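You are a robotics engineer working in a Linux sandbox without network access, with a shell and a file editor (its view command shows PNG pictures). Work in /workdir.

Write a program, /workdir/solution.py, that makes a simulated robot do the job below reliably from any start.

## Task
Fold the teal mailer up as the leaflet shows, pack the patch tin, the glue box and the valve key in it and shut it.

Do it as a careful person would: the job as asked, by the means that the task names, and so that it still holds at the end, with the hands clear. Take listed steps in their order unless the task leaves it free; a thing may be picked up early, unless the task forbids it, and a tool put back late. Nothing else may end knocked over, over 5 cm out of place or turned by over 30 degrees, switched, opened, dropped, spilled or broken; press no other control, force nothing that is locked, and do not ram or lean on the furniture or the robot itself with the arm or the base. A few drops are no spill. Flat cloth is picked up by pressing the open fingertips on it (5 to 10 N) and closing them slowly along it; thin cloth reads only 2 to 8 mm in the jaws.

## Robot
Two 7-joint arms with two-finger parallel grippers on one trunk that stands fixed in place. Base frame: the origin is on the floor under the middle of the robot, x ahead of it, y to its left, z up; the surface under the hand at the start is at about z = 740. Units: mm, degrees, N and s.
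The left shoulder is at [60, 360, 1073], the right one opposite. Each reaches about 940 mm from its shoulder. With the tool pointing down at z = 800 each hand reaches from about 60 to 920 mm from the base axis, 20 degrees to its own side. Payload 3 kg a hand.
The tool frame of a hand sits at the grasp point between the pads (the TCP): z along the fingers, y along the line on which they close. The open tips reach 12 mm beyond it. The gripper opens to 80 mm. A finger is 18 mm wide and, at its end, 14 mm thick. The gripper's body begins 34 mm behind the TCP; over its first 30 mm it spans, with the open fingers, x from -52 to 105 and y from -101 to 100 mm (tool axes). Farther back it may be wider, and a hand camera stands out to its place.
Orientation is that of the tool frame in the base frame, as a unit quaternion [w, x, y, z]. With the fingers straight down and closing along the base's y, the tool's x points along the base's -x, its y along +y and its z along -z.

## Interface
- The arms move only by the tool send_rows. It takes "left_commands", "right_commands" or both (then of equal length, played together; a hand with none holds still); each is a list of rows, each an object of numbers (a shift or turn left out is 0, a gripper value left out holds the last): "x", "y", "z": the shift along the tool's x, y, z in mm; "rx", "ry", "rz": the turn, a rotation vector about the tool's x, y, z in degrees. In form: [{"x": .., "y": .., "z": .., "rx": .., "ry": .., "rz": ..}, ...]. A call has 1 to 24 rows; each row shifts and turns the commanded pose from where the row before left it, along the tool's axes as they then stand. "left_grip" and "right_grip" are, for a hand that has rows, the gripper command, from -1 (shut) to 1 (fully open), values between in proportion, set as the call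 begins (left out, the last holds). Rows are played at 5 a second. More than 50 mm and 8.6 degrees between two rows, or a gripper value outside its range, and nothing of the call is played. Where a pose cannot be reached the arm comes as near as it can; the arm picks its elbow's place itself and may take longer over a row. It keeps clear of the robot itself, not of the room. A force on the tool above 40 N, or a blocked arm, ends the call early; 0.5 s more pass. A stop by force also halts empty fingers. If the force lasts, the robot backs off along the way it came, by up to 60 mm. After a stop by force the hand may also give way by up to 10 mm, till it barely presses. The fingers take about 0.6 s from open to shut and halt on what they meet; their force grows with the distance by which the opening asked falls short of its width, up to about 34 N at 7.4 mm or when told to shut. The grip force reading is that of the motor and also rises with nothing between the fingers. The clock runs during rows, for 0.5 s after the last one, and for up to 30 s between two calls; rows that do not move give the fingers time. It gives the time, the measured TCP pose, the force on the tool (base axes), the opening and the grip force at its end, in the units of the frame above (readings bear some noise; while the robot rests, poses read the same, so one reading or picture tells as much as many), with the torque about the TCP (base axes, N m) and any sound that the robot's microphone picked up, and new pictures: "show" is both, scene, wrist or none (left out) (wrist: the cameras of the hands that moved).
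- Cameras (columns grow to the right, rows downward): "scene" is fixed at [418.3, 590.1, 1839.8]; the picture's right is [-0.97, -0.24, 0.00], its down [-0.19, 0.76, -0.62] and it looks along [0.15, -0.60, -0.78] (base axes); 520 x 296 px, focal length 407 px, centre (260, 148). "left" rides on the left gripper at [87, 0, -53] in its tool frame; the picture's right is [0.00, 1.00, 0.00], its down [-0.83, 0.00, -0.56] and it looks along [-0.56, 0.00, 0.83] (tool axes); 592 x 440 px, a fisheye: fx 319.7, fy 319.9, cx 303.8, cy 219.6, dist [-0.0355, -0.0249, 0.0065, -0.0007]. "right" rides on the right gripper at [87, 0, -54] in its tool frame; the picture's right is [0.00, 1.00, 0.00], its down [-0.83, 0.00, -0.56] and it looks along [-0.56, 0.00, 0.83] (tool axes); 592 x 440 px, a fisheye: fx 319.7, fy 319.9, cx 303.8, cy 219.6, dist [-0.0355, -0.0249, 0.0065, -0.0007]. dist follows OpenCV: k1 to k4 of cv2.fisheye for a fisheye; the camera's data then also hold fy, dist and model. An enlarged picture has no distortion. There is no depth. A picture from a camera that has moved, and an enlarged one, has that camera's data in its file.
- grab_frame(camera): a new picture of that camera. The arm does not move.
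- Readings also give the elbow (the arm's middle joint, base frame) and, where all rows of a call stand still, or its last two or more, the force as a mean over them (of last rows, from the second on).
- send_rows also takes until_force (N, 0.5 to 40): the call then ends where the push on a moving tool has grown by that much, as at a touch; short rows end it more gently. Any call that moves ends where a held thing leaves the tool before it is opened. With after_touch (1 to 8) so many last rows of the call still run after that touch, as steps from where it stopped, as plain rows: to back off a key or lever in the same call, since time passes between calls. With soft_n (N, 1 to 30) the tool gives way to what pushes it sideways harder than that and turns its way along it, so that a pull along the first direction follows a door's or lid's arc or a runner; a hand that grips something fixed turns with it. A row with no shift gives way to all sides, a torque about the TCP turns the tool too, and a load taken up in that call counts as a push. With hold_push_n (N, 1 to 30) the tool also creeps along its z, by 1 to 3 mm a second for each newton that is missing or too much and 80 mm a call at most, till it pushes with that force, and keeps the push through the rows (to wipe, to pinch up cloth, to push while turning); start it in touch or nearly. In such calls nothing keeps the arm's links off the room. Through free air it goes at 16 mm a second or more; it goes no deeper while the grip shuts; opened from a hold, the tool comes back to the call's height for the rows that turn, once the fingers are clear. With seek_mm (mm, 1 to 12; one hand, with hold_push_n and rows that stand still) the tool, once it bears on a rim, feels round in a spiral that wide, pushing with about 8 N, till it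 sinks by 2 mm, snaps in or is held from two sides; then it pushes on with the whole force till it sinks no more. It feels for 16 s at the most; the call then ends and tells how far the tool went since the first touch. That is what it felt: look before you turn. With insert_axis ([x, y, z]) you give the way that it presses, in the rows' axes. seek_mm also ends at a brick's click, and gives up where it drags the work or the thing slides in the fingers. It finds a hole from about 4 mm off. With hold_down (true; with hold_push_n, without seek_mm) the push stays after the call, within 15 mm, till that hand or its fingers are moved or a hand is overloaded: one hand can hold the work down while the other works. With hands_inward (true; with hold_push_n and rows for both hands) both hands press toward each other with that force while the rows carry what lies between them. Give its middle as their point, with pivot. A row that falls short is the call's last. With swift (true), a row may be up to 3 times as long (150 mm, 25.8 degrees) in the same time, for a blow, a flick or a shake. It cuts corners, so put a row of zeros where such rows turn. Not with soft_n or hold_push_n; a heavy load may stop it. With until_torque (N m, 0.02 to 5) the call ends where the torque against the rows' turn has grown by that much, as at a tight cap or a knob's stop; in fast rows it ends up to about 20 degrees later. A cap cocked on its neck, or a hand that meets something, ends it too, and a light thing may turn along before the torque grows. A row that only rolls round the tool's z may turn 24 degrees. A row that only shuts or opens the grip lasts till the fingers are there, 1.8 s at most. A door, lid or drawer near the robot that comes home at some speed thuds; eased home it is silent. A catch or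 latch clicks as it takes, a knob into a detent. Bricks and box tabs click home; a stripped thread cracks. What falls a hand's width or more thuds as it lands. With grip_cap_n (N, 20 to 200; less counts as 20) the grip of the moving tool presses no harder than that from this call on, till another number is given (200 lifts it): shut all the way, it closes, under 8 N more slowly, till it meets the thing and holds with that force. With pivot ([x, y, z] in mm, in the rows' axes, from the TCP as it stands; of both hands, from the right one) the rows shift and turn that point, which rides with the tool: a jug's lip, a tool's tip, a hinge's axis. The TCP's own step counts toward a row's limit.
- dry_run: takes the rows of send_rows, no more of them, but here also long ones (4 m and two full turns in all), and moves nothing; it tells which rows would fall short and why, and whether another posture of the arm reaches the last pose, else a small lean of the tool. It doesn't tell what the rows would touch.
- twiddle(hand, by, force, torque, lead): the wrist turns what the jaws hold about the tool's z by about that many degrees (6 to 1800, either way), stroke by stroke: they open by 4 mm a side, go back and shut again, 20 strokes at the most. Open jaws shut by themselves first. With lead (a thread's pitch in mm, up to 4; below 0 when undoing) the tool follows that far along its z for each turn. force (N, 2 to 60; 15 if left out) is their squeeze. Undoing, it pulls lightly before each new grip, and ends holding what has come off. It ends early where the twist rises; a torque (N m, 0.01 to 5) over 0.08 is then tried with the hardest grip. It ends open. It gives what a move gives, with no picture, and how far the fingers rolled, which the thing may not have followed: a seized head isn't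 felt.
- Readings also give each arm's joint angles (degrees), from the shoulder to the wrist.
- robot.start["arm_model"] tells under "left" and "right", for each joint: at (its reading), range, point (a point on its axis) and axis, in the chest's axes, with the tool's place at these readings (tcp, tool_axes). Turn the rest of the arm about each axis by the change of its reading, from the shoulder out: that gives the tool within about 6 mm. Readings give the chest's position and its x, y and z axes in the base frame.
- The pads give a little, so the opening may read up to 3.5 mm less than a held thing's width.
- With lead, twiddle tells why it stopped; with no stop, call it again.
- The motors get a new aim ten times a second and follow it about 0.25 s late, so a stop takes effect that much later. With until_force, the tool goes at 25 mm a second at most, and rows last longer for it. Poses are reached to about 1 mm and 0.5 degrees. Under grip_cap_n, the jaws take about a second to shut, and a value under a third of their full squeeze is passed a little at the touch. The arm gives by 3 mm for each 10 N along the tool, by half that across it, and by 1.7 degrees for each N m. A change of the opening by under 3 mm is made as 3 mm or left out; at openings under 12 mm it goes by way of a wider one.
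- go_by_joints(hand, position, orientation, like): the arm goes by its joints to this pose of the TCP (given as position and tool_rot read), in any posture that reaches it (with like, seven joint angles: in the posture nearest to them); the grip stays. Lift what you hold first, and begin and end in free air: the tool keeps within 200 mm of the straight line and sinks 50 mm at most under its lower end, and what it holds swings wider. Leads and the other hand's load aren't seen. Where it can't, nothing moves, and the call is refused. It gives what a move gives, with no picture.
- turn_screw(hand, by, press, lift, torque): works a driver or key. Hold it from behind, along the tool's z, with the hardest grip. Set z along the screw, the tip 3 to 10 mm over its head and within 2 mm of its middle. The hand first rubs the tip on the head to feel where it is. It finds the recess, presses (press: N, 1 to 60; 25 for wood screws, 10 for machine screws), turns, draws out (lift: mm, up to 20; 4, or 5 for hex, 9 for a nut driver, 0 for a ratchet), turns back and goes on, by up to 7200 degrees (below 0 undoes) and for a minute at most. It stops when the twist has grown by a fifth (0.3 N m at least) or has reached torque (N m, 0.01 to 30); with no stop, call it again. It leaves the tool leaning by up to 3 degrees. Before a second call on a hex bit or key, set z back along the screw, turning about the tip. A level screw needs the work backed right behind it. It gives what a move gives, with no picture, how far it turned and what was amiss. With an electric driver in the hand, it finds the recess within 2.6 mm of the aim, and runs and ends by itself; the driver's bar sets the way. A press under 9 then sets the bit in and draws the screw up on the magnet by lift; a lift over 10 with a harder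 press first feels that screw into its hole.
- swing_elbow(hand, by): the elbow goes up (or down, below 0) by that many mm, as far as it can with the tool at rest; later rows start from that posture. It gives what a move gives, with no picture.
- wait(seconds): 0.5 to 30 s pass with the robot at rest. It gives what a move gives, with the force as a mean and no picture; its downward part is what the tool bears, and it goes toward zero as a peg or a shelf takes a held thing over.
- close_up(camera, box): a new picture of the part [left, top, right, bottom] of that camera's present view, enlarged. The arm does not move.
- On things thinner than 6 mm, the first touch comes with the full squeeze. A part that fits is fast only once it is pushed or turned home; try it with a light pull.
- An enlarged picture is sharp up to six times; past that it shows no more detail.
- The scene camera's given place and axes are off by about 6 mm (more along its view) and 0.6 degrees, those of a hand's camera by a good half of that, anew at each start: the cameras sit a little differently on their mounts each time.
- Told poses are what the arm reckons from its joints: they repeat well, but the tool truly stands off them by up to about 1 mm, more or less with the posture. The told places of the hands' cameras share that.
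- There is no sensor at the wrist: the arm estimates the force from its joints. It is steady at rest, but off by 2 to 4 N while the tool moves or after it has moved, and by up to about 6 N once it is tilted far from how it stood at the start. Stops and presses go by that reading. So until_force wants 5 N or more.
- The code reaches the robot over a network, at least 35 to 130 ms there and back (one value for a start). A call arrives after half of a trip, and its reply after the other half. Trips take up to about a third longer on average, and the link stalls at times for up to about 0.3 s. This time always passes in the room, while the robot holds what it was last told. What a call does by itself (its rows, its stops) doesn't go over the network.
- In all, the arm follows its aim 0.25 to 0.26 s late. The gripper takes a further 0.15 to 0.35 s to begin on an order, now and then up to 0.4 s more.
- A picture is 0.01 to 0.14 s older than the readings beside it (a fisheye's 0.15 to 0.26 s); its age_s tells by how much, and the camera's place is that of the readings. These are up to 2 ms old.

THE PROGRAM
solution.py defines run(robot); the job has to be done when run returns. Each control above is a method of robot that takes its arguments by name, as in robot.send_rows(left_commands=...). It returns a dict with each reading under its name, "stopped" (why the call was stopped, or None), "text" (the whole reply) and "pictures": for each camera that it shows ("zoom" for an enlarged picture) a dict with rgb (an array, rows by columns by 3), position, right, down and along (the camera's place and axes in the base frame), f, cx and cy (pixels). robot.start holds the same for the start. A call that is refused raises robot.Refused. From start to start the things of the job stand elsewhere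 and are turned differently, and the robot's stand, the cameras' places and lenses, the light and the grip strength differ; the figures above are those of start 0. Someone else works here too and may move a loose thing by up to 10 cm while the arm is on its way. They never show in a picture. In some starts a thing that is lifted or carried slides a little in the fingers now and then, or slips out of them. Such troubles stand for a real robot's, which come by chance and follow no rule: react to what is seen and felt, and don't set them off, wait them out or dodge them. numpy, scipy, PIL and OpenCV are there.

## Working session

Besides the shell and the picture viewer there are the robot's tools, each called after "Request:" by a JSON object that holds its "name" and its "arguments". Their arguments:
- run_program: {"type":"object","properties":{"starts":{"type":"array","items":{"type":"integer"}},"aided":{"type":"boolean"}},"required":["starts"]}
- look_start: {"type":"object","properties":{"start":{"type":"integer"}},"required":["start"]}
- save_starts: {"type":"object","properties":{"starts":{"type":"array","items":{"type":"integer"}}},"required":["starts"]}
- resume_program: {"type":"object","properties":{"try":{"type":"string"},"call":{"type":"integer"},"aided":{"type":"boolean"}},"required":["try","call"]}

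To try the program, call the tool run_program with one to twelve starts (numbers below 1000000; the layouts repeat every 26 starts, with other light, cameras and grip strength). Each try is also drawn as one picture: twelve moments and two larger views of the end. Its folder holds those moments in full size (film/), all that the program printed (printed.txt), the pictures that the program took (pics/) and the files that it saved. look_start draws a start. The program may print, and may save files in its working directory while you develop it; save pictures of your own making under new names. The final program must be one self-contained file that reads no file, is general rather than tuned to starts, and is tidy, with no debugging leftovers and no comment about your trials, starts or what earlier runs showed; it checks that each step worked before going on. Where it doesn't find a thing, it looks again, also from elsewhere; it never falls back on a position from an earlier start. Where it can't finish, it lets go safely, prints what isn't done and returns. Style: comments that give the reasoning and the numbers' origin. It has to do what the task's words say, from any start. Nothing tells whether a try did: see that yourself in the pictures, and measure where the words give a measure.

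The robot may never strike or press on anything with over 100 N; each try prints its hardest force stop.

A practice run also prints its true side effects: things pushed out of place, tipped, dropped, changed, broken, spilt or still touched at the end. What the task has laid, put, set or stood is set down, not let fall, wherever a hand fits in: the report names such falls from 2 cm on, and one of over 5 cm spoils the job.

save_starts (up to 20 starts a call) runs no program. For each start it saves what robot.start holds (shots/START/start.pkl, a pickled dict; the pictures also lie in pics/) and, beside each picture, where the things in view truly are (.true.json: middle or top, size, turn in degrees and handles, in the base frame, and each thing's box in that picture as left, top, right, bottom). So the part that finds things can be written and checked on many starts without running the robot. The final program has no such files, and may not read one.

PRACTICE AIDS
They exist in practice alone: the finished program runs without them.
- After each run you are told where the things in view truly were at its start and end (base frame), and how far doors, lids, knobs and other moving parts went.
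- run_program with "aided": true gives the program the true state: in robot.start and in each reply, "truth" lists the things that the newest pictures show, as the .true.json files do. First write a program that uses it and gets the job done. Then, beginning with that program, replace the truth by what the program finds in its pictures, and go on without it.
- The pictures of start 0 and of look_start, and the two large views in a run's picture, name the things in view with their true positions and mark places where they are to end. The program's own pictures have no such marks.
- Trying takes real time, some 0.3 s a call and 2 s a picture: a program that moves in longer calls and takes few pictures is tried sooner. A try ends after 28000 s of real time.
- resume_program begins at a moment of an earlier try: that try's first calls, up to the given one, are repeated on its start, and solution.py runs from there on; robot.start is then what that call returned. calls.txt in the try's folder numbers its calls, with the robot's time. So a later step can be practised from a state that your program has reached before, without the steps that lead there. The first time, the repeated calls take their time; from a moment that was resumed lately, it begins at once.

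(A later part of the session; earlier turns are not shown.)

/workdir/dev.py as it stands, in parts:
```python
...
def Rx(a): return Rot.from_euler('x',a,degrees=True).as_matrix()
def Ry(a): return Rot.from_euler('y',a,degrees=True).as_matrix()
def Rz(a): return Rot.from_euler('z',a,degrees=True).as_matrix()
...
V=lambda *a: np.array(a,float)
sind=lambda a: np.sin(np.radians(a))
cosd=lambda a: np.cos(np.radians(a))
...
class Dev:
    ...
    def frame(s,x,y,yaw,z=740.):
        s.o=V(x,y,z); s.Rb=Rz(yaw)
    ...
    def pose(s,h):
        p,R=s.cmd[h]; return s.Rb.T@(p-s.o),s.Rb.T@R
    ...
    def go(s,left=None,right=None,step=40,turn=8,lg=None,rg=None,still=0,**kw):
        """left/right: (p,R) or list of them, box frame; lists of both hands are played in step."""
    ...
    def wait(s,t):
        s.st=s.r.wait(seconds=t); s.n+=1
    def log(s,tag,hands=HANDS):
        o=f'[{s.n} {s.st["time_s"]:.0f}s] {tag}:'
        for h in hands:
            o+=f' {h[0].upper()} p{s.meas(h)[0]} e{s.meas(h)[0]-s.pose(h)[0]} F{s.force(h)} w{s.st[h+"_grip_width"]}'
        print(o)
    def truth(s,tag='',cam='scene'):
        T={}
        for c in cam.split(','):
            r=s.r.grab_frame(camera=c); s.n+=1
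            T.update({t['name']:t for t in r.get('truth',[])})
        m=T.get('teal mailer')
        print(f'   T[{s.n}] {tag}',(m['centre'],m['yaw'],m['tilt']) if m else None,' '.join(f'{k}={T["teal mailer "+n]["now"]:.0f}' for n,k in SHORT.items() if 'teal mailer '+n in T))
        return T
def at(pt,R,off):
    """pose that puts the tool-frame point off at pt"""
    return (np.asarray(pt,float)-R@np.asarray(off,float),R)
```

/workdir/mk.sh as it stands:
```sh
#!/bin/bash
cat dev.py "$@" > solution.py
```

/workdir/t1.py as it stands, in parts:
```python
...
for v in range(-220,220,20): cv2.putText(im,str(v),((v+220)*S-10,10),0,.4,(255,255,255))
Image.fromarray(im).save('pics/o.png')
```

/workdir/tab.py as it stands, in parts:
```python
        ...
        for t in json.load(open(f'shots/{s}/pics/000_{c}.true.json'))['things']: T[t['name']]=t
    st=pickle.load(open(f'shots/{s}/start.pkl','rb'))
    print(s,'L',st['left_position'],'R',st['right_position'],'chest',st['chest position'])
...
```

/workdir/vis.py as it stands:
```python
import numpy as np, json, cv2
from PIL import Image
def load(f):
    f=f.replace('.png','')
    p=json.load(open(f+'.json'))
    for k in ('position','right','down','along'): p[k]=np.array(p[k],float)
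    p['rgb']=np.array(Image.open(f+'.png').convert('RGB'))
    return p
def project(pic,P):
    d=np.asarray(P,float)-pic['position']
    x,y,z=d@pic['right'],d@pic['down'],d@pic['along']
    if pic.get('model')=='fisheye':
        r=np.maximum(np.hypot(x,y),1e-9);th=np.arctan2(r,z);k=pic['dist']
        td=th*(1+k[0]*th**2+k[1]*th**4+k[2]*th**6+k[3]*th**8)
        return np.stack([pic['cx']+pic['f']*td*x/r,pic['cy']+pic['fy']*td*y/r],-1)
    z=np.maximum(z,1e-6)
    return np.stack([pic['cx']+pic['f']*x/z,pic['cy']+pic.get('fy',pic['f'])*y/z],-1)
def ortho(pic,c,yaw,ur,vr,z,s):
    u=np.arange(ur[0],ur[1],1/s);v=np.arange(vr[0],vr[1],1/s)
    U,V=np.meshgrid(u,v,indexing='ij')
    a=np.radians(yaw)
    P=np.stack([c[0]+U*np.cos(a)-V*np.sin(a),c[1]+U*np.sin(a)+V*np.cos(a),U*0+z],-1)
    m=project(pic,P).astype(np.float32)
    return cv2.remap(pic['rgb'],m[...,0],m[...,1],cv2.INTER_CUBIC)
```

View /workdir/runs/015_start7/film.png

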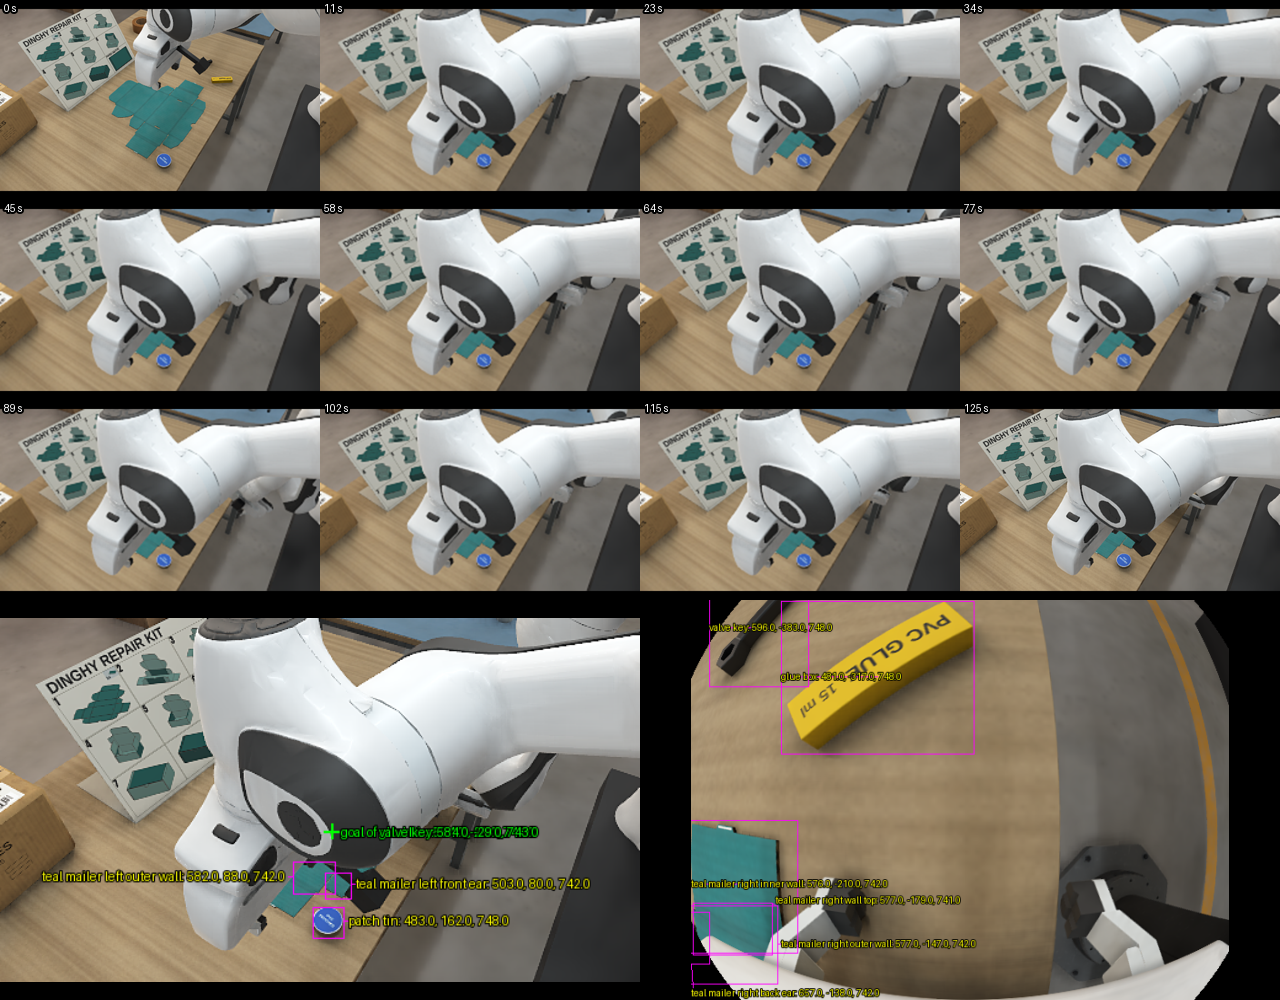

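```bash
cd /workdir && sed -n 34,75p runs/015_start7/calls.txt | tr '\n' ';'
```

```text
34 42.6 s send_rows;35 44.3 s send_rows;36 45.5 s send_rows;37 46.4 s send_rows;38 47.2 s send_rows;39 48.6 s send_rows;40 50.9 s send_rows;41 52.1 s send_rows;42 52.9 s send_rows;43 54.7 s send_rows;44 55.7 s send_rows;45 58.0 s send_rows;46 59.3 s send_rows;47 60.1 s send_rows;48 61.0 s send_rows;49 62.0 s send_rows;50 64.3 s send_rows;51 65.5 s send_rows;52 66.3 s send_rows;53 67.3 s send_rows;54 68.3 s send_rows;55 70.5 s send_rows;56 71.9 s send_rows;57 72.8 s send_rows;58 73.7 s send_rows;59 74.8 s send_rows;60 77.0 s send_rows;61 78.2 s send_rows;62 79.1 s send_rows;63 80.1 s send_rows;64 81.2 s send_rows;65 83.4 s send_rows;66 84.6 s send_rows;67 85.5 s send_rows;68 86.5 s send_rows;69 89.0 s send_rows;70 90.8 s send_rows;71 91.7 s send_rows;72 92.6 s send_rows;73 93.9 s send_rows;74 95.8 s send_rows;75 97.1 s send_rows;
```

```bash
cd /workdir && sed -i 's/\["now"\]:.0f}/["now"]:.1f}/' dev.py && python3 - <<'E'
s=open('/workdir/dev.py').read()
s=s.replace("def truth(s,tag='',cam='scene'):","def truth(s,tag='',cam='scene',only=None):").replace("if 'teal mailer '+n in T))","if 'teal mailer '+n in T and (k in only.split() if only else abs(T['teal mailer '+n]['now'])>.5)))")
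open('/workdir/dev.py','w').write(s)
E
cat > e1.py <<'E'
def run(robot):
    d=Dev(robot); d.frame(579.7,-29.1,-1.3)
    RL=Rx(-20)@Rz(-90)@D
    RR=Ry(-3)@Rz(90)@D
    d.go(left=(V(0,150,200),D),right=(V(-70,-150,200),D),lg=45)
    d.go(left=(V(5,60,60),RL),right=(V(-80,-40,60),RR))
    d.go(left=(V(5,60,22),RL))
    d.go(left=(V(5,60,9),RL),step=2,still=2); d.log('hold')
    off=V(0,40,12); v=-40
    d.go(right=at((-113,v,5),RR,off))
    d.go(right=at((-113,v,1.),RR,off),step=2)
    d.go(right=at((-101,v,1.),RR,off),step=2,still=2); d.log('r push')
    for z in (2,3,4,5,6,8,11,14,18):
        d.go(right=at((-51.5-np.sqrt(49.5**2-(z-1)**2),v,z),RR,off),still=2,step=1); d.log(z,['right']); d.truth('','right','F')
E
./mk.sh e1.py
```

```text
(no output)
```

Request:
{"name": "run_program", "arguments": {"starts": [7], "aided": true}}

```text
start 7: the program ran to its end; ended at 29 s after 25 calls; force stops 0; side effects: rk box is still touched; picture: runs/016_start7/film.png
truly, at the start (base frame, mm): teal mailer middle [580.0, -29.0, 742.0], turned -91.0 degrees; patch tin middle [483.0, 162.0, 748.0], turned 170.0 degrees; teal mailer inside top [584.0, -29.0, 743.0], turned -91.0 degrees; glue box middle [481.0, -317.0, 748.0], turned 36.0 degrees; valve key middle [596.0, -383.0, 748.0], turned -120.0 degrees; teal mailer left front ear middle [503.0, 80.0, 742.0], turned to 0.0 degrees (shut 90.0, open 0.0); teal mailer left outer wall middle [582.0, 88.0, 742.0], turned to 0.0 degrees (shut 90.0, open 0.0); teal mailer left wall top middle [583.0, 121.0, 742.0], turned to -0.0 degrees (shut 90.0, open 0.0); teal mailer left inner wall middle [584.0, 152.0, 742.0], turned to -0.0 degrees (shut 90.0, open 0.0); teal mailer front wall middle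 [500.0, -27.0, 742.0], turned to -0.0 degrees (shut 90.0, open 0.0); teal mailer left back ear middle [661.0, 77.0, 741.0], turned to 0.0 degrees (shut 90.0, open 0.0); teal mailer right inner wall middle [576.0, -210.0, 742.0], turned to -0.0 degrees (shut 90.0, open 0.0); teal mailer back wall middle [661.0, -31.0, 741.0], turned to -0.0 degrees (shut 90.0, open 0.0); teal mailer right wall top middle [577.0, -179.0, 742.0], turned to -0.0 degrees (shut 90.0, open 0.0); teal mailer left lid wing middle [742.0, 66.0, 741.0], turned to 0.0 degrees (shut 90.0, open 0.0); teal mailer right outer wall middle [577.0, -147.0, 742.0], turned to 0.0 degrees (shut 90.0, open 0.0)
truly, at the end (base frame, mm): teal mailer middle [585.0, -29.0, 741.0], turned -90.0 degrees; patch tin middle [483.0, 162.0, 748.0], turned 170.0 degrees; teal mailer inside top [589.0, -29.0, 743.0], turned -90.0 degrees; glue box middle [481.0, -317.0, 748.0], turned 36.0 degrees; valve key middle [596.0, -383.0, 748.0], turned -120.0 degrees; teal mailer front wall middle [505.0, -29.0, 741.0], turned to 0.0 degrees (shut 90.0, open 0.0); teal mailer left outer wall middle [585.0, 89.0, 742.0], turned to 0.0 degrees (shut 90.0, open 0.0); teal mailer right front ear middle [507.0, -136.0, 742.0], turned to 0.0 degrees (shut 90.0, open 0.0); teal mailer left back ear middle [664.0, 79.0, 742.0], turned to 0.0 degrees (shut 90.0, open 0.0); teal mailer left wall top middle [585.0, 121.0, 742.0], turned to -0.0 degrees (shut 90.0, open 0.0); teal mailer left front ear middle [506.0, 78.0, 742.0], turned to 0.0 degrees (shut 90.0, open 0.0); teal mailer back wall middle [666.0, -28.0, 742.0], turned to 0.0 degrees (shut 90.0, open 0.0); teal mailer right outer wall middle [586.0, -146.0, 742.0],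 turned to 0.0 degrees (shut 90.0, open 0.0); teal mailer left inner wall middle [584.0, 153.0, 742.0], turned to -0.0 degrees (shut 90.0, open 0.0); teal mailer right wall top middle [586.0, -178.0, 742.0], turned to -0.0 degrees (shut 90.0, open 0.0); teal mailer right inner wall middle [586.0, -210.0, 742.0], turned to -0.0 degrees (shut 90.0, open 0.0)
truly, parts that move: teal mailer left front ear turns from 90 (shut) to 0 (open) degrees: 0 at the start, 0 to 0 on the way, 0 at the end; teal mailer left outer wall turns from 90 (shut) to 0 (open) degrees: 0 at the start, 0 to 0 on the way, 0 at the end; teal mailer left wall top turns from 90 (shut) to 0 (open) degrees: -0 at the start, -0 to -0 on the way, -0 at the end; teal mailer left inner wall turns from 90 (shut) to 0 (open) degrees: -0 at the start, -0 to -0 on the way, -0 at the end; teal mailer front wall turns from 90 (shut) to 0 (open) degrees: -0 at the start, -0 to 8.3 on the way, 0 at the end; teal mailer left back ear turns from 90 (shut) to 0 (open) degrees: 0 at the start, 0 to 0 on the way, 0 at the end; teal mailer right inner wall turns from 90 (shut) to 0 (open) degrees: -0 at the start, -0 to -0 on the way, -0 at the end; teal mailer back wall turns from 90 (shut) to 0 (open) degrees: -0 at the start, -0 to -0 on the way, 0 at the end
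[4 8s] hold: L p[ 4.8 59.9 17.1] e[-0.2 -0.1  8.1] F[-7.3  3.5 20.3] w45.0 R p[-80.5 -40.   60.6] e[-0.5 -0.   0.6] F[-0.8 -0.3 -0.3] w80.0
[7 13s] r push: L p[ 7.4 60.4 17.2] e[2.4 0.4 8.2] F[-0.2  2.7 18.3] w45.0 R p[-63.8 -41.2  14.8] e[-2.1 -1.2 -0.3] F[-6.3 -2.5  1.2] w80.0
[8 14s] 2: R p[-63.8 -41.2  14.9] e[-2.1 -1.2 -1.2] F[-5.9 -2.6  0.8] w80.0
   T[9]  ([585.0, -29.0, 741.0], -90.0, 0) F=0.0
[10 16s] 3: R p[-63.8 -41.3  16.7] e[-2.1 -1.3 -0.4] F[-3.4 -2.4  0.2] w80.0
   T[11]  ([585.0, -29.0, 741.0], -90.0, 0) F=1.5
[12 17s] 4: R p[-63.7 -41.1  17.2] e[-2.1 -1.1 -0.9] F[-4.1 -3.3 -0.7] w80.0
   T[13]  ([585.0, -29.0, 741.0], -90.0, 0) F=2.0
[14 19s] 5: R p[-63.3 -41.2  17.6] e[-1.8 -1.2 -1.5] F[-5.  -1.6 -1.8] w80.0
   T[15]  ([585.0, -29.0, 741.0], -90.0, 0) F=2.6
[16 20s] 6: R p[-63.5 -41.3  19.3] e[-2.1 -1.3 -0.8] F[-4.6 -4.7 -1.4] w80.0
   T[17]  ([585.0, -29.0, 741.0], -90.0, 0) F=4.1
[18 22s] 8: R p[-63.3 -41.2  20.8] e[-2.1 -1.2 -1.3] F[-4.8 -5.2 -0.6] w80.0
   T[19]  ([585.0, -29.0, 741.0], -90.0, 0) F=5.7
[20 24s] 11: R p[-62.7 -41.2  23.6] e[-2.  -1.2 -1.5] F[-4.7 -2.8 -1.4] w80.0
   T[21]  ([585.0, -29.0, 741.0], -90.0, 0) F=8.3
[22 26s] 14: R p[-59.7 -40.1  28.3] e[ 0.2 -0.1  0.2] F[-0.8  0.7 -0.4] w80.0
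   T[23]  ([585.0, -29.0, 741.0], -90.0, 0) F=0.0
[24 28s] 18: R p[-58.7 -40.1  32.6] e[-0.  -0.1  0.5] F[ 0.8 -0.1 -0.3] w80.0
   T[25]  ([585.0, -29.0, 741.0], -90.0, 0) F=0.0
```

```bash
cd /workdir && cat > e1.py <<'E'
def run(robot):
    d=Dev(robot); d.frame(579.7,-29.1,-1.3)
    RL=Rx(-20)@Rz(-90)@D
    RR=Rx(8)@Ry(-3)@Rz(90)@D
    RR=Ry(-3)@Rz(90)@D
    d.go(left=(V(0,150,200),D),right=(V(-70,-150,200),D),lg=45)
    d.go(left=(V(5,45,60),RL),right=(V(-80,-35,60),RR))
    d.go(left=(V(5,45,22),RL))
    d.go(left=(V(5,45,7),RL),step=2,still=2); d.log('hold')
    off=V(0,40,12); v=-35
    d.go(right=at((-113,v,5),RR,off))
    d.go(right=at((-113,v,1.),RR,off),step=2)
    d.go(right=at((-94,v,1.),RR,off),step=2,still=2); d.log('r push')
    def P(a,ex): return at((-51.5+ex-57*cosd(a),v,1+57*sind(a)),RR,off)
    for a,ex in ((5,14),(10,14),(15,14),(20,13),(27,12),(35,11),(45,10)):
        d.go(right=P(a,ex),still=2,step=2); d.log(a,['right']); d.truth('','right','F')
    def rel(a):
        p,R=d.pose('right')
        d.go(right=(p+V(0,0,60),R)) if a>100 else d.go(right=(p+V(-45,0,0),R),step=10)
        d.truth('rel %g'%a,'right','F')
        d.wait(10); d.truth('rel+10 %g'%a,'right','F')
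    d.go(right=at((-70,v,35),RR,off),step=5,still=2); d.log('65',['right']); d.truth('65','right','F')
    rel(65)
    d.go(right=at((-115,v,5),RR,off),step=10)
    d.go(right=at((-90,v,14),RR,off),step=5)
    d.go(right=at((-54,v,35),RR,off),step=5,still=2); d.log('90',['right']); d.truth('90','right','F')
    rel(90)
E
./mk.sh e1.py
```

```text
(no output)
```

Request:
{"name": "run_program", "arguments": {"starts": [7], "aided": true}}

```text
start 7: the program ran to its end; ended at 60 s after 35 calls; force stops 0; side effects: rk box is still touched; picture: runs/017_start7/film.png
truly, at the start (base frame, mm): teal mailer middle [580.0, -29.0, 742.0], turned -91.0 degrees; patch tin middle [483.0, 162.0, 748.0], turned 170.0 degrees; teal mailer inside top [584.0, -29.0, 743.0], turned -91.0 degrees; glue box middle [481.0, -317.0, 748.0], turned 36.0 degrees; valve key middle [596.0, -383.0, 748.0], turned -120.0 degrees; teal mailer left front ear middle [503.0, 80.0, 742.0], turned to 0.0 degrees (shut 90.0, open 0.0); teal mailer left outer wall middle [582.0, 88.0, 742.0], turned to 0.0 degrees (shut 90.0, open 0.0); teal mailer left wall top middle [583.0, 121.0, 742.0], turned to -0.0 degrees (shut 90.0, open 0.0); teal mailer left inner wall middle [584.0, 152.0, 742.0], turned to -0.0 degrees (shut 90.0, open 0.0); teal mailer front wall middle [500.0, -27.0, 742.0], turned to -0.0 degrees (shut 90.0, open 0.0); teal mailer left back ear middle [661.0, 77.0, 741.0], turned to 0.0 degrees (shut 90.0, open 0.0); teal mailer right inner wall middle [576.0, -210.0, 742.0], turned to -0.0 degrees (shut 90.0, open 0.0); teal mailer back wall middle [661.0, -31.0, 741.0], turned to -0.0 degrees (shut 90.0, open 0.0); teal mailer right wall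 top middle [577.0, -179.0, 742.0], turned to -0.0 degrees (shut 90.0, open 0.0); teal mailer left lid wing middle [742.0, 66.0, 741.0], turned to 0.0 degrees (shut 90.0, open 0.0); teal mailer right outer wall middle [577.0, -147.0, 742.0], turned to 0.0 degrees (shut 90.0, open 0.0)
truly, at the end (base frame, mm): teal mailer middle [589.0, -27.0, 741.0], turned -88.0 degrees; patch tin middle [483.0, 162.0, 748.0], turned 170.0 degrees; teal mailer inside top [593.0, -27.0, 743.0], turned -88.0 degrees; glue box middle [481.0, -317.0, 748.0], turned 36.0 degrees; valve key middle [596.0, -383.0, 748.0], turned -120.0 degrees; teal mailer front wall middle [509.0, -30.0, 742.0], turned to 0.1 degrees (shut 90.0, open 0.0); teal mailer left outer wall middle [585.0, 90.0, 742.0], turned to 0.1 degrees (shut 90.0, open 0.0); teal mailer right front ear middle [513.0, -137.0, 742.0], turned to 0.0 degrees (shut 90.0, open 0.0); teal mailer back wall middle [670.0, -25.0, 741.0], turned to 0.0 degrees (shut 90.0, open 0.0); teal mailer left back ear middle [664.0, 82.0, 742.0], turned to 0.0 degrees (shut 90.0, open 0.0); teal mailer left front ear middle [506.0, 77.0, 742.0], turned to 0.0 degrees (shut 90.0, open 0.0); teal mailer left wall top middle [584.0, 122.0, 742.0], turned to -0.0 degrees (shut 90.0, open 0.0); teal mailer right outer wall middle [593.0, -145.0, 742.0], turned to 0.0 degrees (shut 90.0, open 0.0); teal mailer left inner wall middle [583.0, 154.0, 742.0], turned to -0.0 degrees (shut 90.0, open 0.0); teal mailer right wall top middle [594.0, -177.0, 742.0], turned to -0.0 degrees (shut 90.0, open 0.0); teal mailer lid middle [748.0, -22.0, 741.0], turned to -0.0 degrees (shut 90.0, open 0.0)
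truly, parts that move: teal mailer left front ear turns from 90 (shut) to 0 (open) degrees: 0 at the start, 0 to 0 on the way, 0 at the end; teal mailer left outer wall turns from 90 (shut) to 0 (open) degrees: 0 at the start, 0 to 0.1 on the way, 0.1 at the end; teal mailer left wall top turns from 90 (shut) to 0 (open) degrees: -0 at the start, -0 to -0 on the way, -0 at the end; teal mailer left inner wall turns from 90 (shut) to 0 (open) degrees: -0 at the start, -0 to -0 on the way, -0 at the end; teal mailer front wall turns from 90 (shut) to 0 (open) degrees: -0 at the start, -0 to 12.4 on the way, 0.1 at the end; teal mailer left back ear turns from 90 (shut) to 0 (open) degrees: 0 at the start, 0 to 0 on the way, 0 at the end; teal mailer right inner wall turns from 90 (shut) to 0 (open) degrees: -0 at the start, -0 to -0 on the way, 0 at the end; teal mailer back wall turns from 90 (shut) to 0 (open) degrees: -0 at the start, -0 to -0 on the way, 0 at the end
[4 8s] hold: L p[ 5.2 45.  17.2] e[ 0.2  0.  10.2] F[-7.6  4.1 23.7] w45.2 R p[-80.  -34.9  60.8] e[-0.   0.1  0.8] F[-0.9 -0.3 -0.6] w80.0
[7 14s] r push: L p[ 9.2 45.9 17.3] e[ 4.2  0.9 10.3] F[ 2.8  2.9 20.6] w44.5 R p[-59.4 -36.8  14.8] e[-4.7 -1.8 -0.3] F[-10.8  -4.7   3.3] w80.0
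[8 15s] 5: R p[-58.3 -36.8  18.5] e[-3.3 -1.8 -1.5] F[-9.6 -4.5  0.9] w80.0
   T[9]  ([589.0, -27.0, 741.0], -88.0, 0) F=3.5
[10 17s] 10: R p[-57.9 -36.8  22.6] e[-3.6 -1.8 -2.4] F[-8.5 -5.7 -0.6] w80.0
   T[11]  ([589.0, -27.0, 741.0], -88.0, 0) F=7.5
[12 19s] 15: R p[-57.  -37.   27.2] e[-3.7 -2.  -2.6] F[-8.6 -4.1 -1.9] w80.0
   T[13]  ([589.0, -27.0, 741.0], -88.0, 0) F=12.4
[14 21s] 20: R p[-52.7 -35.2  35. ] e[ 0.  -0.2  0.4] F[0.6 1.3 0.3] w80.0
   T[15]  ([589.0, -27.0, 741.0], -88.0, 0) F=0.1
[16 23s] 27: R p[-51.3 -34.7  41.8] e[-0.4  0.3  0.8] F[0.6 0.7 0.8] w80.0
   T[17]  ([589.0, -27.0, 741.0], -88.0, 0) F=0.1
[18 25s] 35: R p[-48.2 -34.6  48.5] e[-0.4  0.4  0.7] F[0.2 0.7 0.7] w80.0
   T[19]  ([589.0, -27.0, 741.0], -88.0, 0) F=0.1
[20 27s] 45: R p[-42.1 -34.7  56.5] e[0.4 0.3 1.1] F[0.7 0.7 1.4] w80.0
   T[21]  ([589.0, -27.0, 741.0], -88.0, 0) F=0.1
[22 29s] 65: R p[-31.1 -34.5  50.7] e[-0.4  0.5  1.6] F[-0.2  0.4  0.3] w80.0
   T[23] 65 ([589.0, -27.0, 741.0], -88.0, 0) F=0.1
   T[25] rel 65 ([589.0, -27.0, 741.0], -88.0, 0) F=0.1
   T[27] rel+10 65 ([589.0, -27.0, 741.0], -88.0, 0) F=0.1
[30 47s] 90: R p[-15.  -34.6  50. ] e[-0.3  0.4  0.9] F[0.6 0.1 0.9] w80.0
   T[31] 90 ([589.0, -27.0, 741.0], -88.0, 0) F=0.1
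   T[33] rel 90 ([589.0, -27.0, 741.0], -88.0, 0) F=0.1
   T[35] rel+10 90 ([589.0, -27.0, 741.0], -88.0, 0) F=0.1
```

```bash
cd /workdir && cat > e1.py <<'E'
def run(robot):
    d=Dev(robot); d.frame(579.7,-29.1,-1.3)
    RL=Rx(-10)@Ry(8)@Rz(-180)@D
    d.go(left=(V(30,150,200),D),right=(V(-120,-150,200),D),lg=0,rg=0)
    d.go(left=(V(60,150,200),Rz(-90)@D),right=(V(-130,-150,60),D))
    d.go(left=(V(30,-20,60),RL),right=(V(-130,-30,60),D))
    d.go(left=(V(30,-20,22),RL))
    d.go(left=(V(30,-20,9),RL),step=2,still=2); d.log('hold')
    off=V(-8.8,0,12.2); v=-30
    d.go(right=at((-113,v,5),D,off))
    d.go(right=at((-113,v,0),D,off),step=2)
    d.go(right=at((-100,v,0),D,off),step=2,still=2); d.log('r push')
    d.go(right=at((-100,v,4),D,off),step=1,still=2); d.log('up'); d.truth('','right','F')
    d.go(right=at((-100,v,2),D,off),step=1)
    d.go(right=at((-112,v,2),D,off),step=2); d.truth('left','right','F')
    d.go(right=at((-112,v,0),D,off),step=2)
    d.go(right=at((-98,v,0),D,off),step=2,still=2); d.log('r push')
    def P(a,ex,t): return at((-51.5+ex-57*cosd(a),v,57*sind(a)),Ry(-t)@D,off)
    for a,ex,t in ((5,11,5),(10,11,15),(15,11,25),(20,12,30),(27,12,30),(35,12,30),(45,13,30)):
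        d.go(right=P(a,ex,t),still=2,step=2,turn=3); d.log(a,['right']); d.truth('','right','F')
E
./mk.sh e1.py
```

```text
(no output)
```

Request:
{"name": "run_program", "arguments": {"starts": [7], "aided": true}}

```text
start 7: the program crashed; ended at 13 s after 6 calls; force stops 0; side effects: rk box is still touched; picture: runs/018_start7/film.png
truly, at the start (base frame, mm): teal mailer middle [580.0, -29.0, 742.0], turned -91.0 degrees; patch tin middle [483.0, 162.0, 748.0], turned 170.0 degrees; teal mailer inside top [584.0, -29.0, 743.0], turned -91.0 degrees; glue box middle [481.0, -317.0, 748.0], turned 36.0 degrees; valve key middle [596.0, -383.0, 748.0], turned -120.0 degrees; teal mailer left front ear middle [503.0, 80.0, 742.0], turned to 0.0 degrees (shut 90.0, open 0.0); teal mailer left outer wall middle [582.0, 88.0, 742.0], turned to 0.0 degrees (shut 90.0, open 0.0); teal mailer left wall top middle [583.0, 121.0, 742.0], turned to -0.0 degrees (shut 90.0, open 0.0); teal mailer left inner wall middle [584.0, 152.0, 742.0], turned to -0.0 degrees (shut 90.0, open 0.0); teal mailer front wall middle [500.0, -27.0, 742.0], turned to -0.0 degrees (shut 90.0, open 0.0); teal mailer left back ear middle [661.0, 77.0, 741.0], turned to 0.0 degrees (shut 90.0, open 0.0); teal mailer right inner wall middle [576.0, -210.0, 742.0], turned to -0.0 degrees (shut 90.0, open 0.0); teal mailer back wall middle [661.0, -31.0, 741.0], turned to -0.0 degrees (shut 90.0, open 0.0); teal mailer right wall top middle [577.0, -179.0, 742.0], turned to -0.0 degrees (shut 90.0, open 0.0); teal mailer left lid wing middle [742.0, 66.0, 741.0], turned to 0.0 degrees (shut 90.0, open 0.0); teal mailer right outer wall middle [577.0, -147.0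, 742.0], turned to 0.0 degrees (shut 90.0, open 0.0)
truly, at the end (base frame, mm): teal mailer middle [580.0, -29.0, 741.0], turned -91.0 degrees; patch tin middle [483.0, 162.0, 748.0], turned 170.0 degrees; teal mailer inside top [584.0, -29.0, 743.0], turned -91.0 degrees; glue box middle [481.0, -317.0, 748.0], turned 36.0 degrees; valve key middle [596.0, -383.0, 748.0], turned -120.0 degrees; teal mailer back wall middle [661.0, -31.0, 742.0], turned to 0.0 degrees (shut 90.0, open 0.0); teal mailer front wall middle [500.0, -28.0, 742.0], turned to 0.0 degrees (shut 90.0, open 0.0); teal mailer right back ear middle [657.0, -138.0, 742.0], turned to 0.0 degrees (shut 90.0, open 0.0); teal mailer right outer wall middle [578.0, -147.0, 742.0], turned to 0.0 degrees (shut 90.0, open 0.0); teal mailer right front ear middle [499.0, -135.0, 742.0], turned to 0.0 degrees (shut 90.0, open 0.0); teal mailer lid middle [740.0, -33.0, 742.0], turned to -0.0 degrees (shut 90.0, open 0.0); teal mailer right wall top middle [577.0, -179.0, 742.0], turned to -0.0 degrees (shut 90.0, open 0.0); teal mailer left back ear middle [662.0, 76.0, 742.0], turned to 0.0 degrees (shut 90.0, open 0.0); teal mailer left outer wall middle [583.0, 88.0, 742.0], turned to 0.0 degrees (shut 90.0, open 0.0); teal mailer right lid wing middle [738.0, -131.0, 742.0], turned to 0.0 degrees (shut 90.0, open 0.0); teal mailer left front ear middle [503.0, 80.0, 742.0], turned to 0.0 degrees (shut 90.0, open 0.0)
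truly, parts that move: teal mailer left front ear turns from 90 (shut) to 0 (open) degrees: 0 at the start, 0 to 0 on the way, 0 at the end; teal mailer left outer wall turns from 90 (shut) to 0 (open) degrees: 0 at the start, 0 to 0 on the way, 0 at the end; teal mailer left wall top turns from 90 (shut) to 0 (open) degrees: -0 at the start, -0 to -0 on the way, -0 at the end; teal mailer left inner wall turns from 90 (shut) to 0 (open) degrees: -0 at the start, -0 to -0 on the way, -0 at the end; teal mailer front wall turns from 90 (shut) to 0 (open) degrees: -0 at the start, -0 to -0 on the way, 0 at the end; teal mailer left back ear turns from 90 (shut) to 0 (open) degrees: 0 at the start, 0 to 0 on the way, 0 at the end; teal mailer right inner wall turns from 90 (shut) to 0 (open) degrees: -0 at the start, -0 to -0 on the way, -0 at the end; teal mailer back wall turns from 90 (shut) to 0 (open) degrees: -0 at the start, -0 to -0 on the way, 0 at the end
[5 12s] hold: L p[ 29.7 -20.4  16.3] e[-0.3 -0.4  7.3] F[-5.3  2.5 15. ] w0.0 R p[-130.   -29.8   60.1] e[0.  0.2 0.1] F[-0.5  0.4  1.1] w0.0
  ! 6 right hand out of reach, approached as far as the arm can: row 1 (row 1: the arm would meet the other arm; short by 22.0 mm and 0.0 degrees)
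[6 13s] short: L p[ 29.7 -20.4  16.3] e[-0.3 -0.4  7.3] F[-5.4  2.2 14.8] w0.0 R p[-130.   -29.8   60.1] e[0. 0. 0.] F[-0.4  0.4  1.1] w0.0
{'left': [-3.2, 65.1, 46.1, 88.5, -40.6, 47.7, -129.0], 'right': [25.1, 22.1, 11.3, 137.4, -11.9, 21.6, 47.8]}
Traceback (most recent call last):
  File "solution.py", line 100, in run
    d.go(right=at((-113,v,5),D,off))
    ~~~~^^^^^^^^^^^^^^^^^^^^^^^^^^^^
  File "solution.py", line 68, in go
    if 'out of reach' in s.st['text'] and s.strict: s.log('short'); print(s.joints()); raise SystemExit_()
                                                                                       ^^^^^^^^^^^^^^^^^^^
<run_path>.SystemExit_
```

```bash
cd /workdir && cat > t2.py <<'E'
from vis import *
import pickle
ims=[]
for s in range(26):
    st=pickle.load(open(f'shots/{s}/start.pkl','rb'))
    acc=0;wt=0
    for c,k in (('left',1),('right',1),('scene',.02)):
        p=st['pictures'][c]
        o=ortho(p,(0,0),0,(250,1100),(-650,550),740,.32).astype(float)
        h,w=p['rgb'].shape[:2]; yy,xx=np.mgrid[:h,:w]
        W=np.exp(-((xx-w/2)**2+(yy-h/2+40)**2)/(2*110**2))*k
        if c!='scene': W[(yy>290)&((xx<200)|(xx>410))]*=1e-4; W[yy>400]=0
        W=np.maximum(ortho(dict(p,rgb=W.astype(np.float32)),(0,0),0,(250,1100),(-650,550),740,.32),0)**3
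        acc=acc+o*W[...,None]; wt=wt+W
    im=np.ascontiguousarray((acc/np.maximum(wt,1e-30)[...,None]).astype(np.uint8)[::-1,::-1])
    for x in range(300,1100,100): cv2.line(im,(0,int((1100-x)*.32)),(8,int((1100-x)*.32)),(255,0,0)); cv2.putText(im,str(x),(9,int((1100-x)*.32)+3),0,.3,(255,255,0))
    cv2.line(im,(int(550*.32),260),(int(550*.32),272),(255,0,0))
    cv2.putText(im,str(s),(340,20),0,.6,(255,0,0),2)
    ims.append(im)
ims+= [ims[0]*0]*4
Image.fromarray(np.vstack([np.hstack(ims[r*5:r*5+5]) for r in range(6)])).save('pics/o.png')
E
python3 t2.py
```

```text
(no output)
```

View /workdir/pics/o.png

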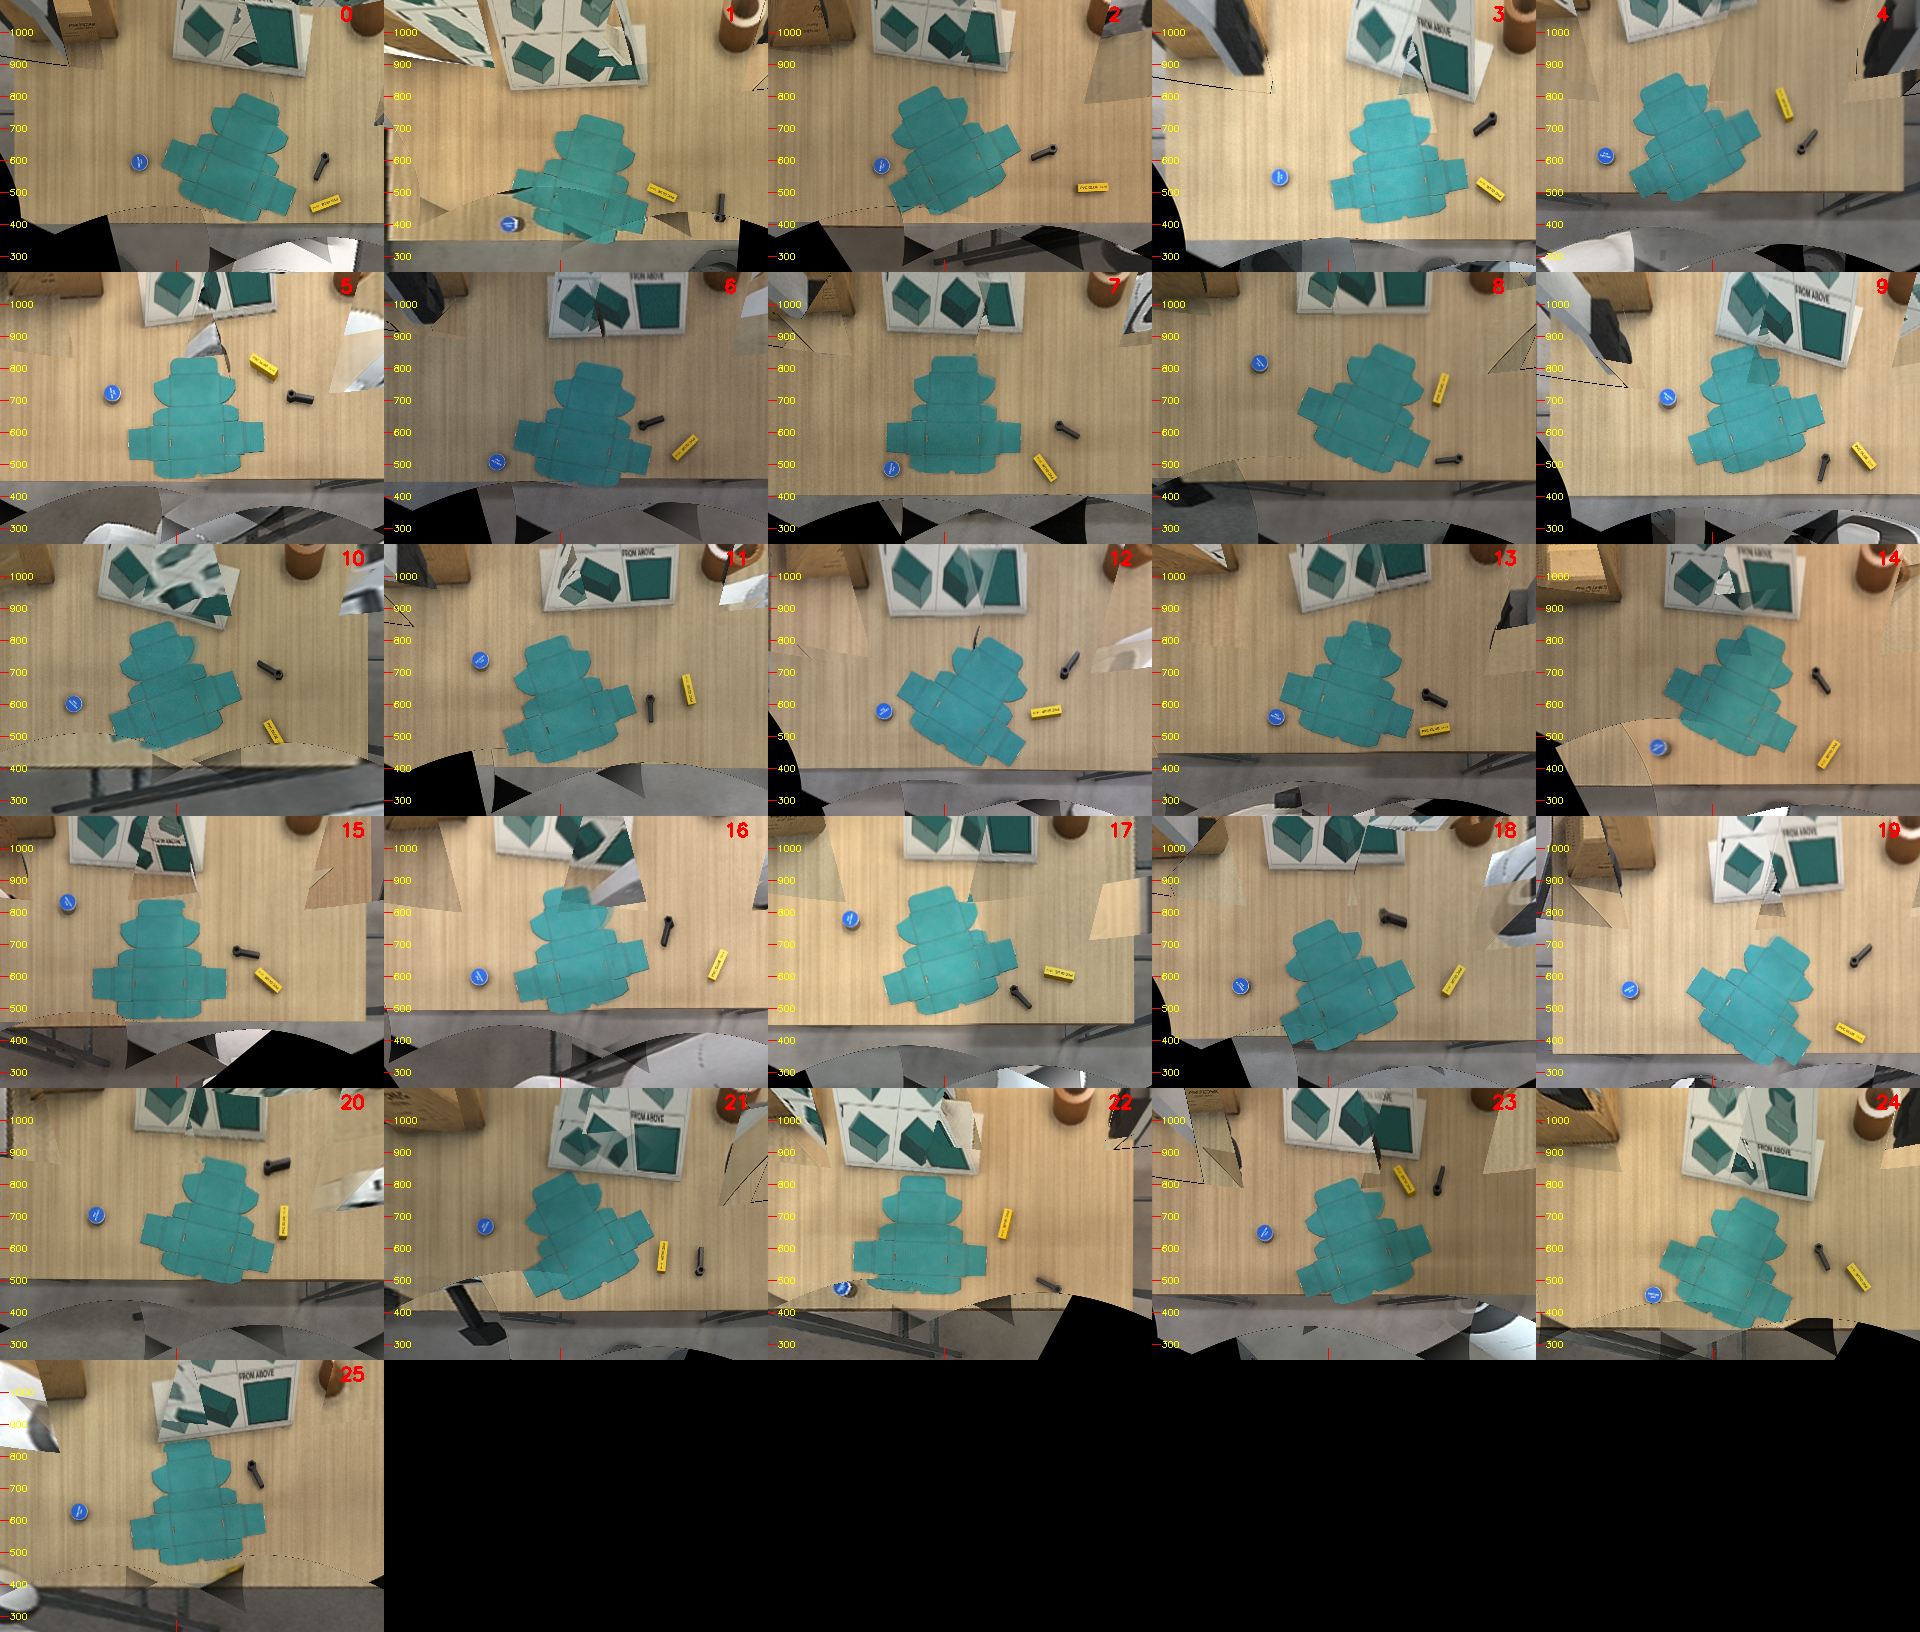

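```bash
cd /workdir && cat > e3.py <<'E'
def run(robot):
    d=Dev(robot); d.strict=False; odd=d.odd; d.odd=lambda:''
    rng=np.random.default_rng(1); out=[]
    r=robot.dry_run(right_commands=[dict(y=100)]*6); print({k:v for k,v in r.items() if k!='text'}, r['text'])
    for i in range(70):
        tl,tr=rng.uniform(0,45,2)
        RL=Rx(-tl)@Ry(rng.uniform(-25,15))@Rz(rng.uniform(-190,60))@D
        RR=Rx(tr)@Ry(rng.uniform(-25,15))@Rz(rng.uniform(-60,190))@D
        pl=V(rng.uniform(450,560),rng.uniform(0,60),rng.uniform(880,930)); pr=pl+V(rng.uniform(-110,110),0,rng.uniform(-50,50))
        try:
            d.go(left=(V(500,250,930),d.pose('left')[1]),right=(V(500,-250,930),d.pose('right')[1]))
            d.go(left=(V(500,250,930),Rz(-65)@D),right=(V(500,-250,930),Rz(65)@D))
            if not d.go(left=(V(500,250,930),RL),right=(V(pr[0],-280,pr[2]),RR)): continue
            if not d.go(left=(pl,RL),right=(V(pr[0],-280,pr[2]),RR)): continue
            if d.go(right=(V(pr[0],150,pr[2]),RR),step=20): continue
            p=d.pose('right')[0]
            if d.go(right=(p+V(0,30,0),RR),step=2): continue
            if 'other arm' not in d.st['text']: continue
            out.append({k:v for k,v in d.st.items() if k.startswith(('left','right'))})
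        except robot.Refused as e: print(e)
    json.dump(out,open('stops.json','w')); print(len(out))
E
./mk.sh e3.py
```

```text
(no output)
```

Request:
{"name": "run_program", "arguments": {"starts": [16]}}

```text
start 16: the program ran to its end; ended at 1201 s after 376 calls; force stops 24, the hardest at 61 N; side effects: none; picture: runs/019_start16/film.png
truly, at the start (base frame, mm): teal mailer middle [617.0, -70.0, 742.0], turned -76.0 degrees; patch tin middle [595.0, 244.0, 748.0], turned 30.0 degrees; teal mailer inside top [621.0, -69.0, 743.0], turned -76.0 degrees; glue box middle [625.0, -492.0, 748.0], turned -25.0 degrees; valve key middle [728.0, -340.0, 748.0], turned 165.0 degrees; teal mailer left inner wall middle [574.0, 107.0, 742.0], turned to -0.0 degrees (shut 90.0, open 0.0); teal mailer left wall top middle [582.0, 76.0, 742.0], turned to -0.0 degrees (shut 90.0, open 0.0); teal mailer left outer wall middle [589.0, 45.0, 742.0], turned to 0.0 degrees (shut 90.0, open 0.0); teal mailer left back ear middle [669.0, 53.0, 741.0], turned to 0.0 degrees (shut 90.0, open 0.0); teal mailer left front ear middle [515.0, 16.0, 742.0], turned to 0.0 degrees (shut 90.0, open 0.0); teal mailer left lid wing middle [749.0, 63.0, 741.0], turned to 0.0 degrees (shut 90.0, open 0.0); teal mailer back wall middle [695.0, -51.0, 741.0], turned to -0.0 degrees (shut 90.0, open 0.0); teal mailer front wall middle [539.0, -88.0, 742.0], turned to -0.0 degrees (shut 90.0, open 0.0); teal mailer right inner wall middle [659.0, -246.0, 742.0], turned to -0.0 degrees (shut 90.0, open 0.0); teal mailer right front ear middle [565.0, -193.0, 742.0], turned to 0.0 degrees (shut 90.0, open 0.0); teal mailer right wall top middle [652.0, -215.0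, 742.0], turned to -0.0 degrees (shut 90.0, open 0.0)
truly, at the end (base frame, mm): teal mailer middle [617.0, -70.0, 742.0], turned -76.0 degrees; patch tin middle [595.0, 244.0, 748.0], turned 30.0 degrees; teal mailer inside top [621.0, -69.0, 743.0], turned -76.0 degrees; glue box middle [625.0, -492.0, 748.0], turned -25.0 degrees; valve key middle [728.0, -340.0, 748.0], turned 165.0 degrees; teal mailer left inner wall middle [574.0, 107.0, 742.0], turned to -0.0 degrees (shut 90.0, open 0.0); teal mailer left wall top middle [582.0, 76.0, 742.0], turned to -0.0 degrees (shut 90.0, open 0.0); teal mailer left outer wall middle [589.0, 45.0, 742.0], turned to 0.0 degrees (shut 90.0, open 0.0); teal mailer left front ear middle [515.0, 16.0, 742.0], turned to 0.0 degrees (shut 90.0, open 0.0); teal mailer left back ear middle [669.0, 53.0, 741.0], turned to 0.0 degrees (shut 90.0, open 0.0); teal mailer left lid wing middle [749.0, 63.0, 741.0], turned to 0.0 degrees (shut 90.0, open 0.0); teal mailer front wall middle [539.0, -88.0, 742.0], turned to -0.0 degrees (shut 90.0, open 0.0); teal mailer back wall middle [695.0, -51.0, 741.0], turned to -0.0 degrees (shut 90.0, open 0.0); teal mailer lid middle [772.0, -32.0, 741.0], turned to 0.0 degrees (shut 90.0, open 0.0); teal mailer right front ear middle [565.0, -193.0, 742.0], turned to 0.0 degrees (shut 90.0, open 0.0); teal mailer tuck flap middle [845.0, -15.0, 741.0], turned to 0.0 degrees (shut 90.0, open 0.0)
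truly, parts that move: teal mailer left inner wall turns from 90 (shut) to 0 (open) degrees: -0 at the start, -0 to -0 on the way, -0 at the end; teal mailer left wall top turns from 90 (shut) to 0 (open) degrees: -0 at the start, -0 to -0 on the way, -0 at the end; teal mailer left outer wall turns from 90 (shut) to 0 (open) degrees: 0 at the start, 0 to 0 on the way, 0 at the end; teal mailer left back ear turns from 90 (shut) to 0 (open) degrees: 0 at the start, 0 to 0 on the way, 0 at the end; teal mailer left front ear turns from 90 (shut) to 0 (open) degrees: 0 at the start, 0 to 0 on the way, 0 at the end; teal mailer left lid wing turns from 90 (shut) to 0 (open) degrees: 0 at the start, 0 to 0 on the way, 0 at the end; teal mailer back wall turns from 90 (shut) to 0 (open) degrees: -0 at the start, -0 to -0 on the way, -0 at the end; teal mailer front wall turns from 90 (shut) to 0 (open) degrees: -0 at the start, -0 to -0 on the way, -0 at the end
{'stopped': None, 'right hand would fall short': 'row 6 (row 6: the arm would meet the other arm; short by 98.0 mm and 0.0 degrees; no clear posture reaches the last pose from here)', 'pictures': {}} right hand would fall short: row 6 (row 6: the arm would meet the other arm; short by 98.0 mm and 0.0 degrees; no clear posture reaches the last pose from here)
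4
```

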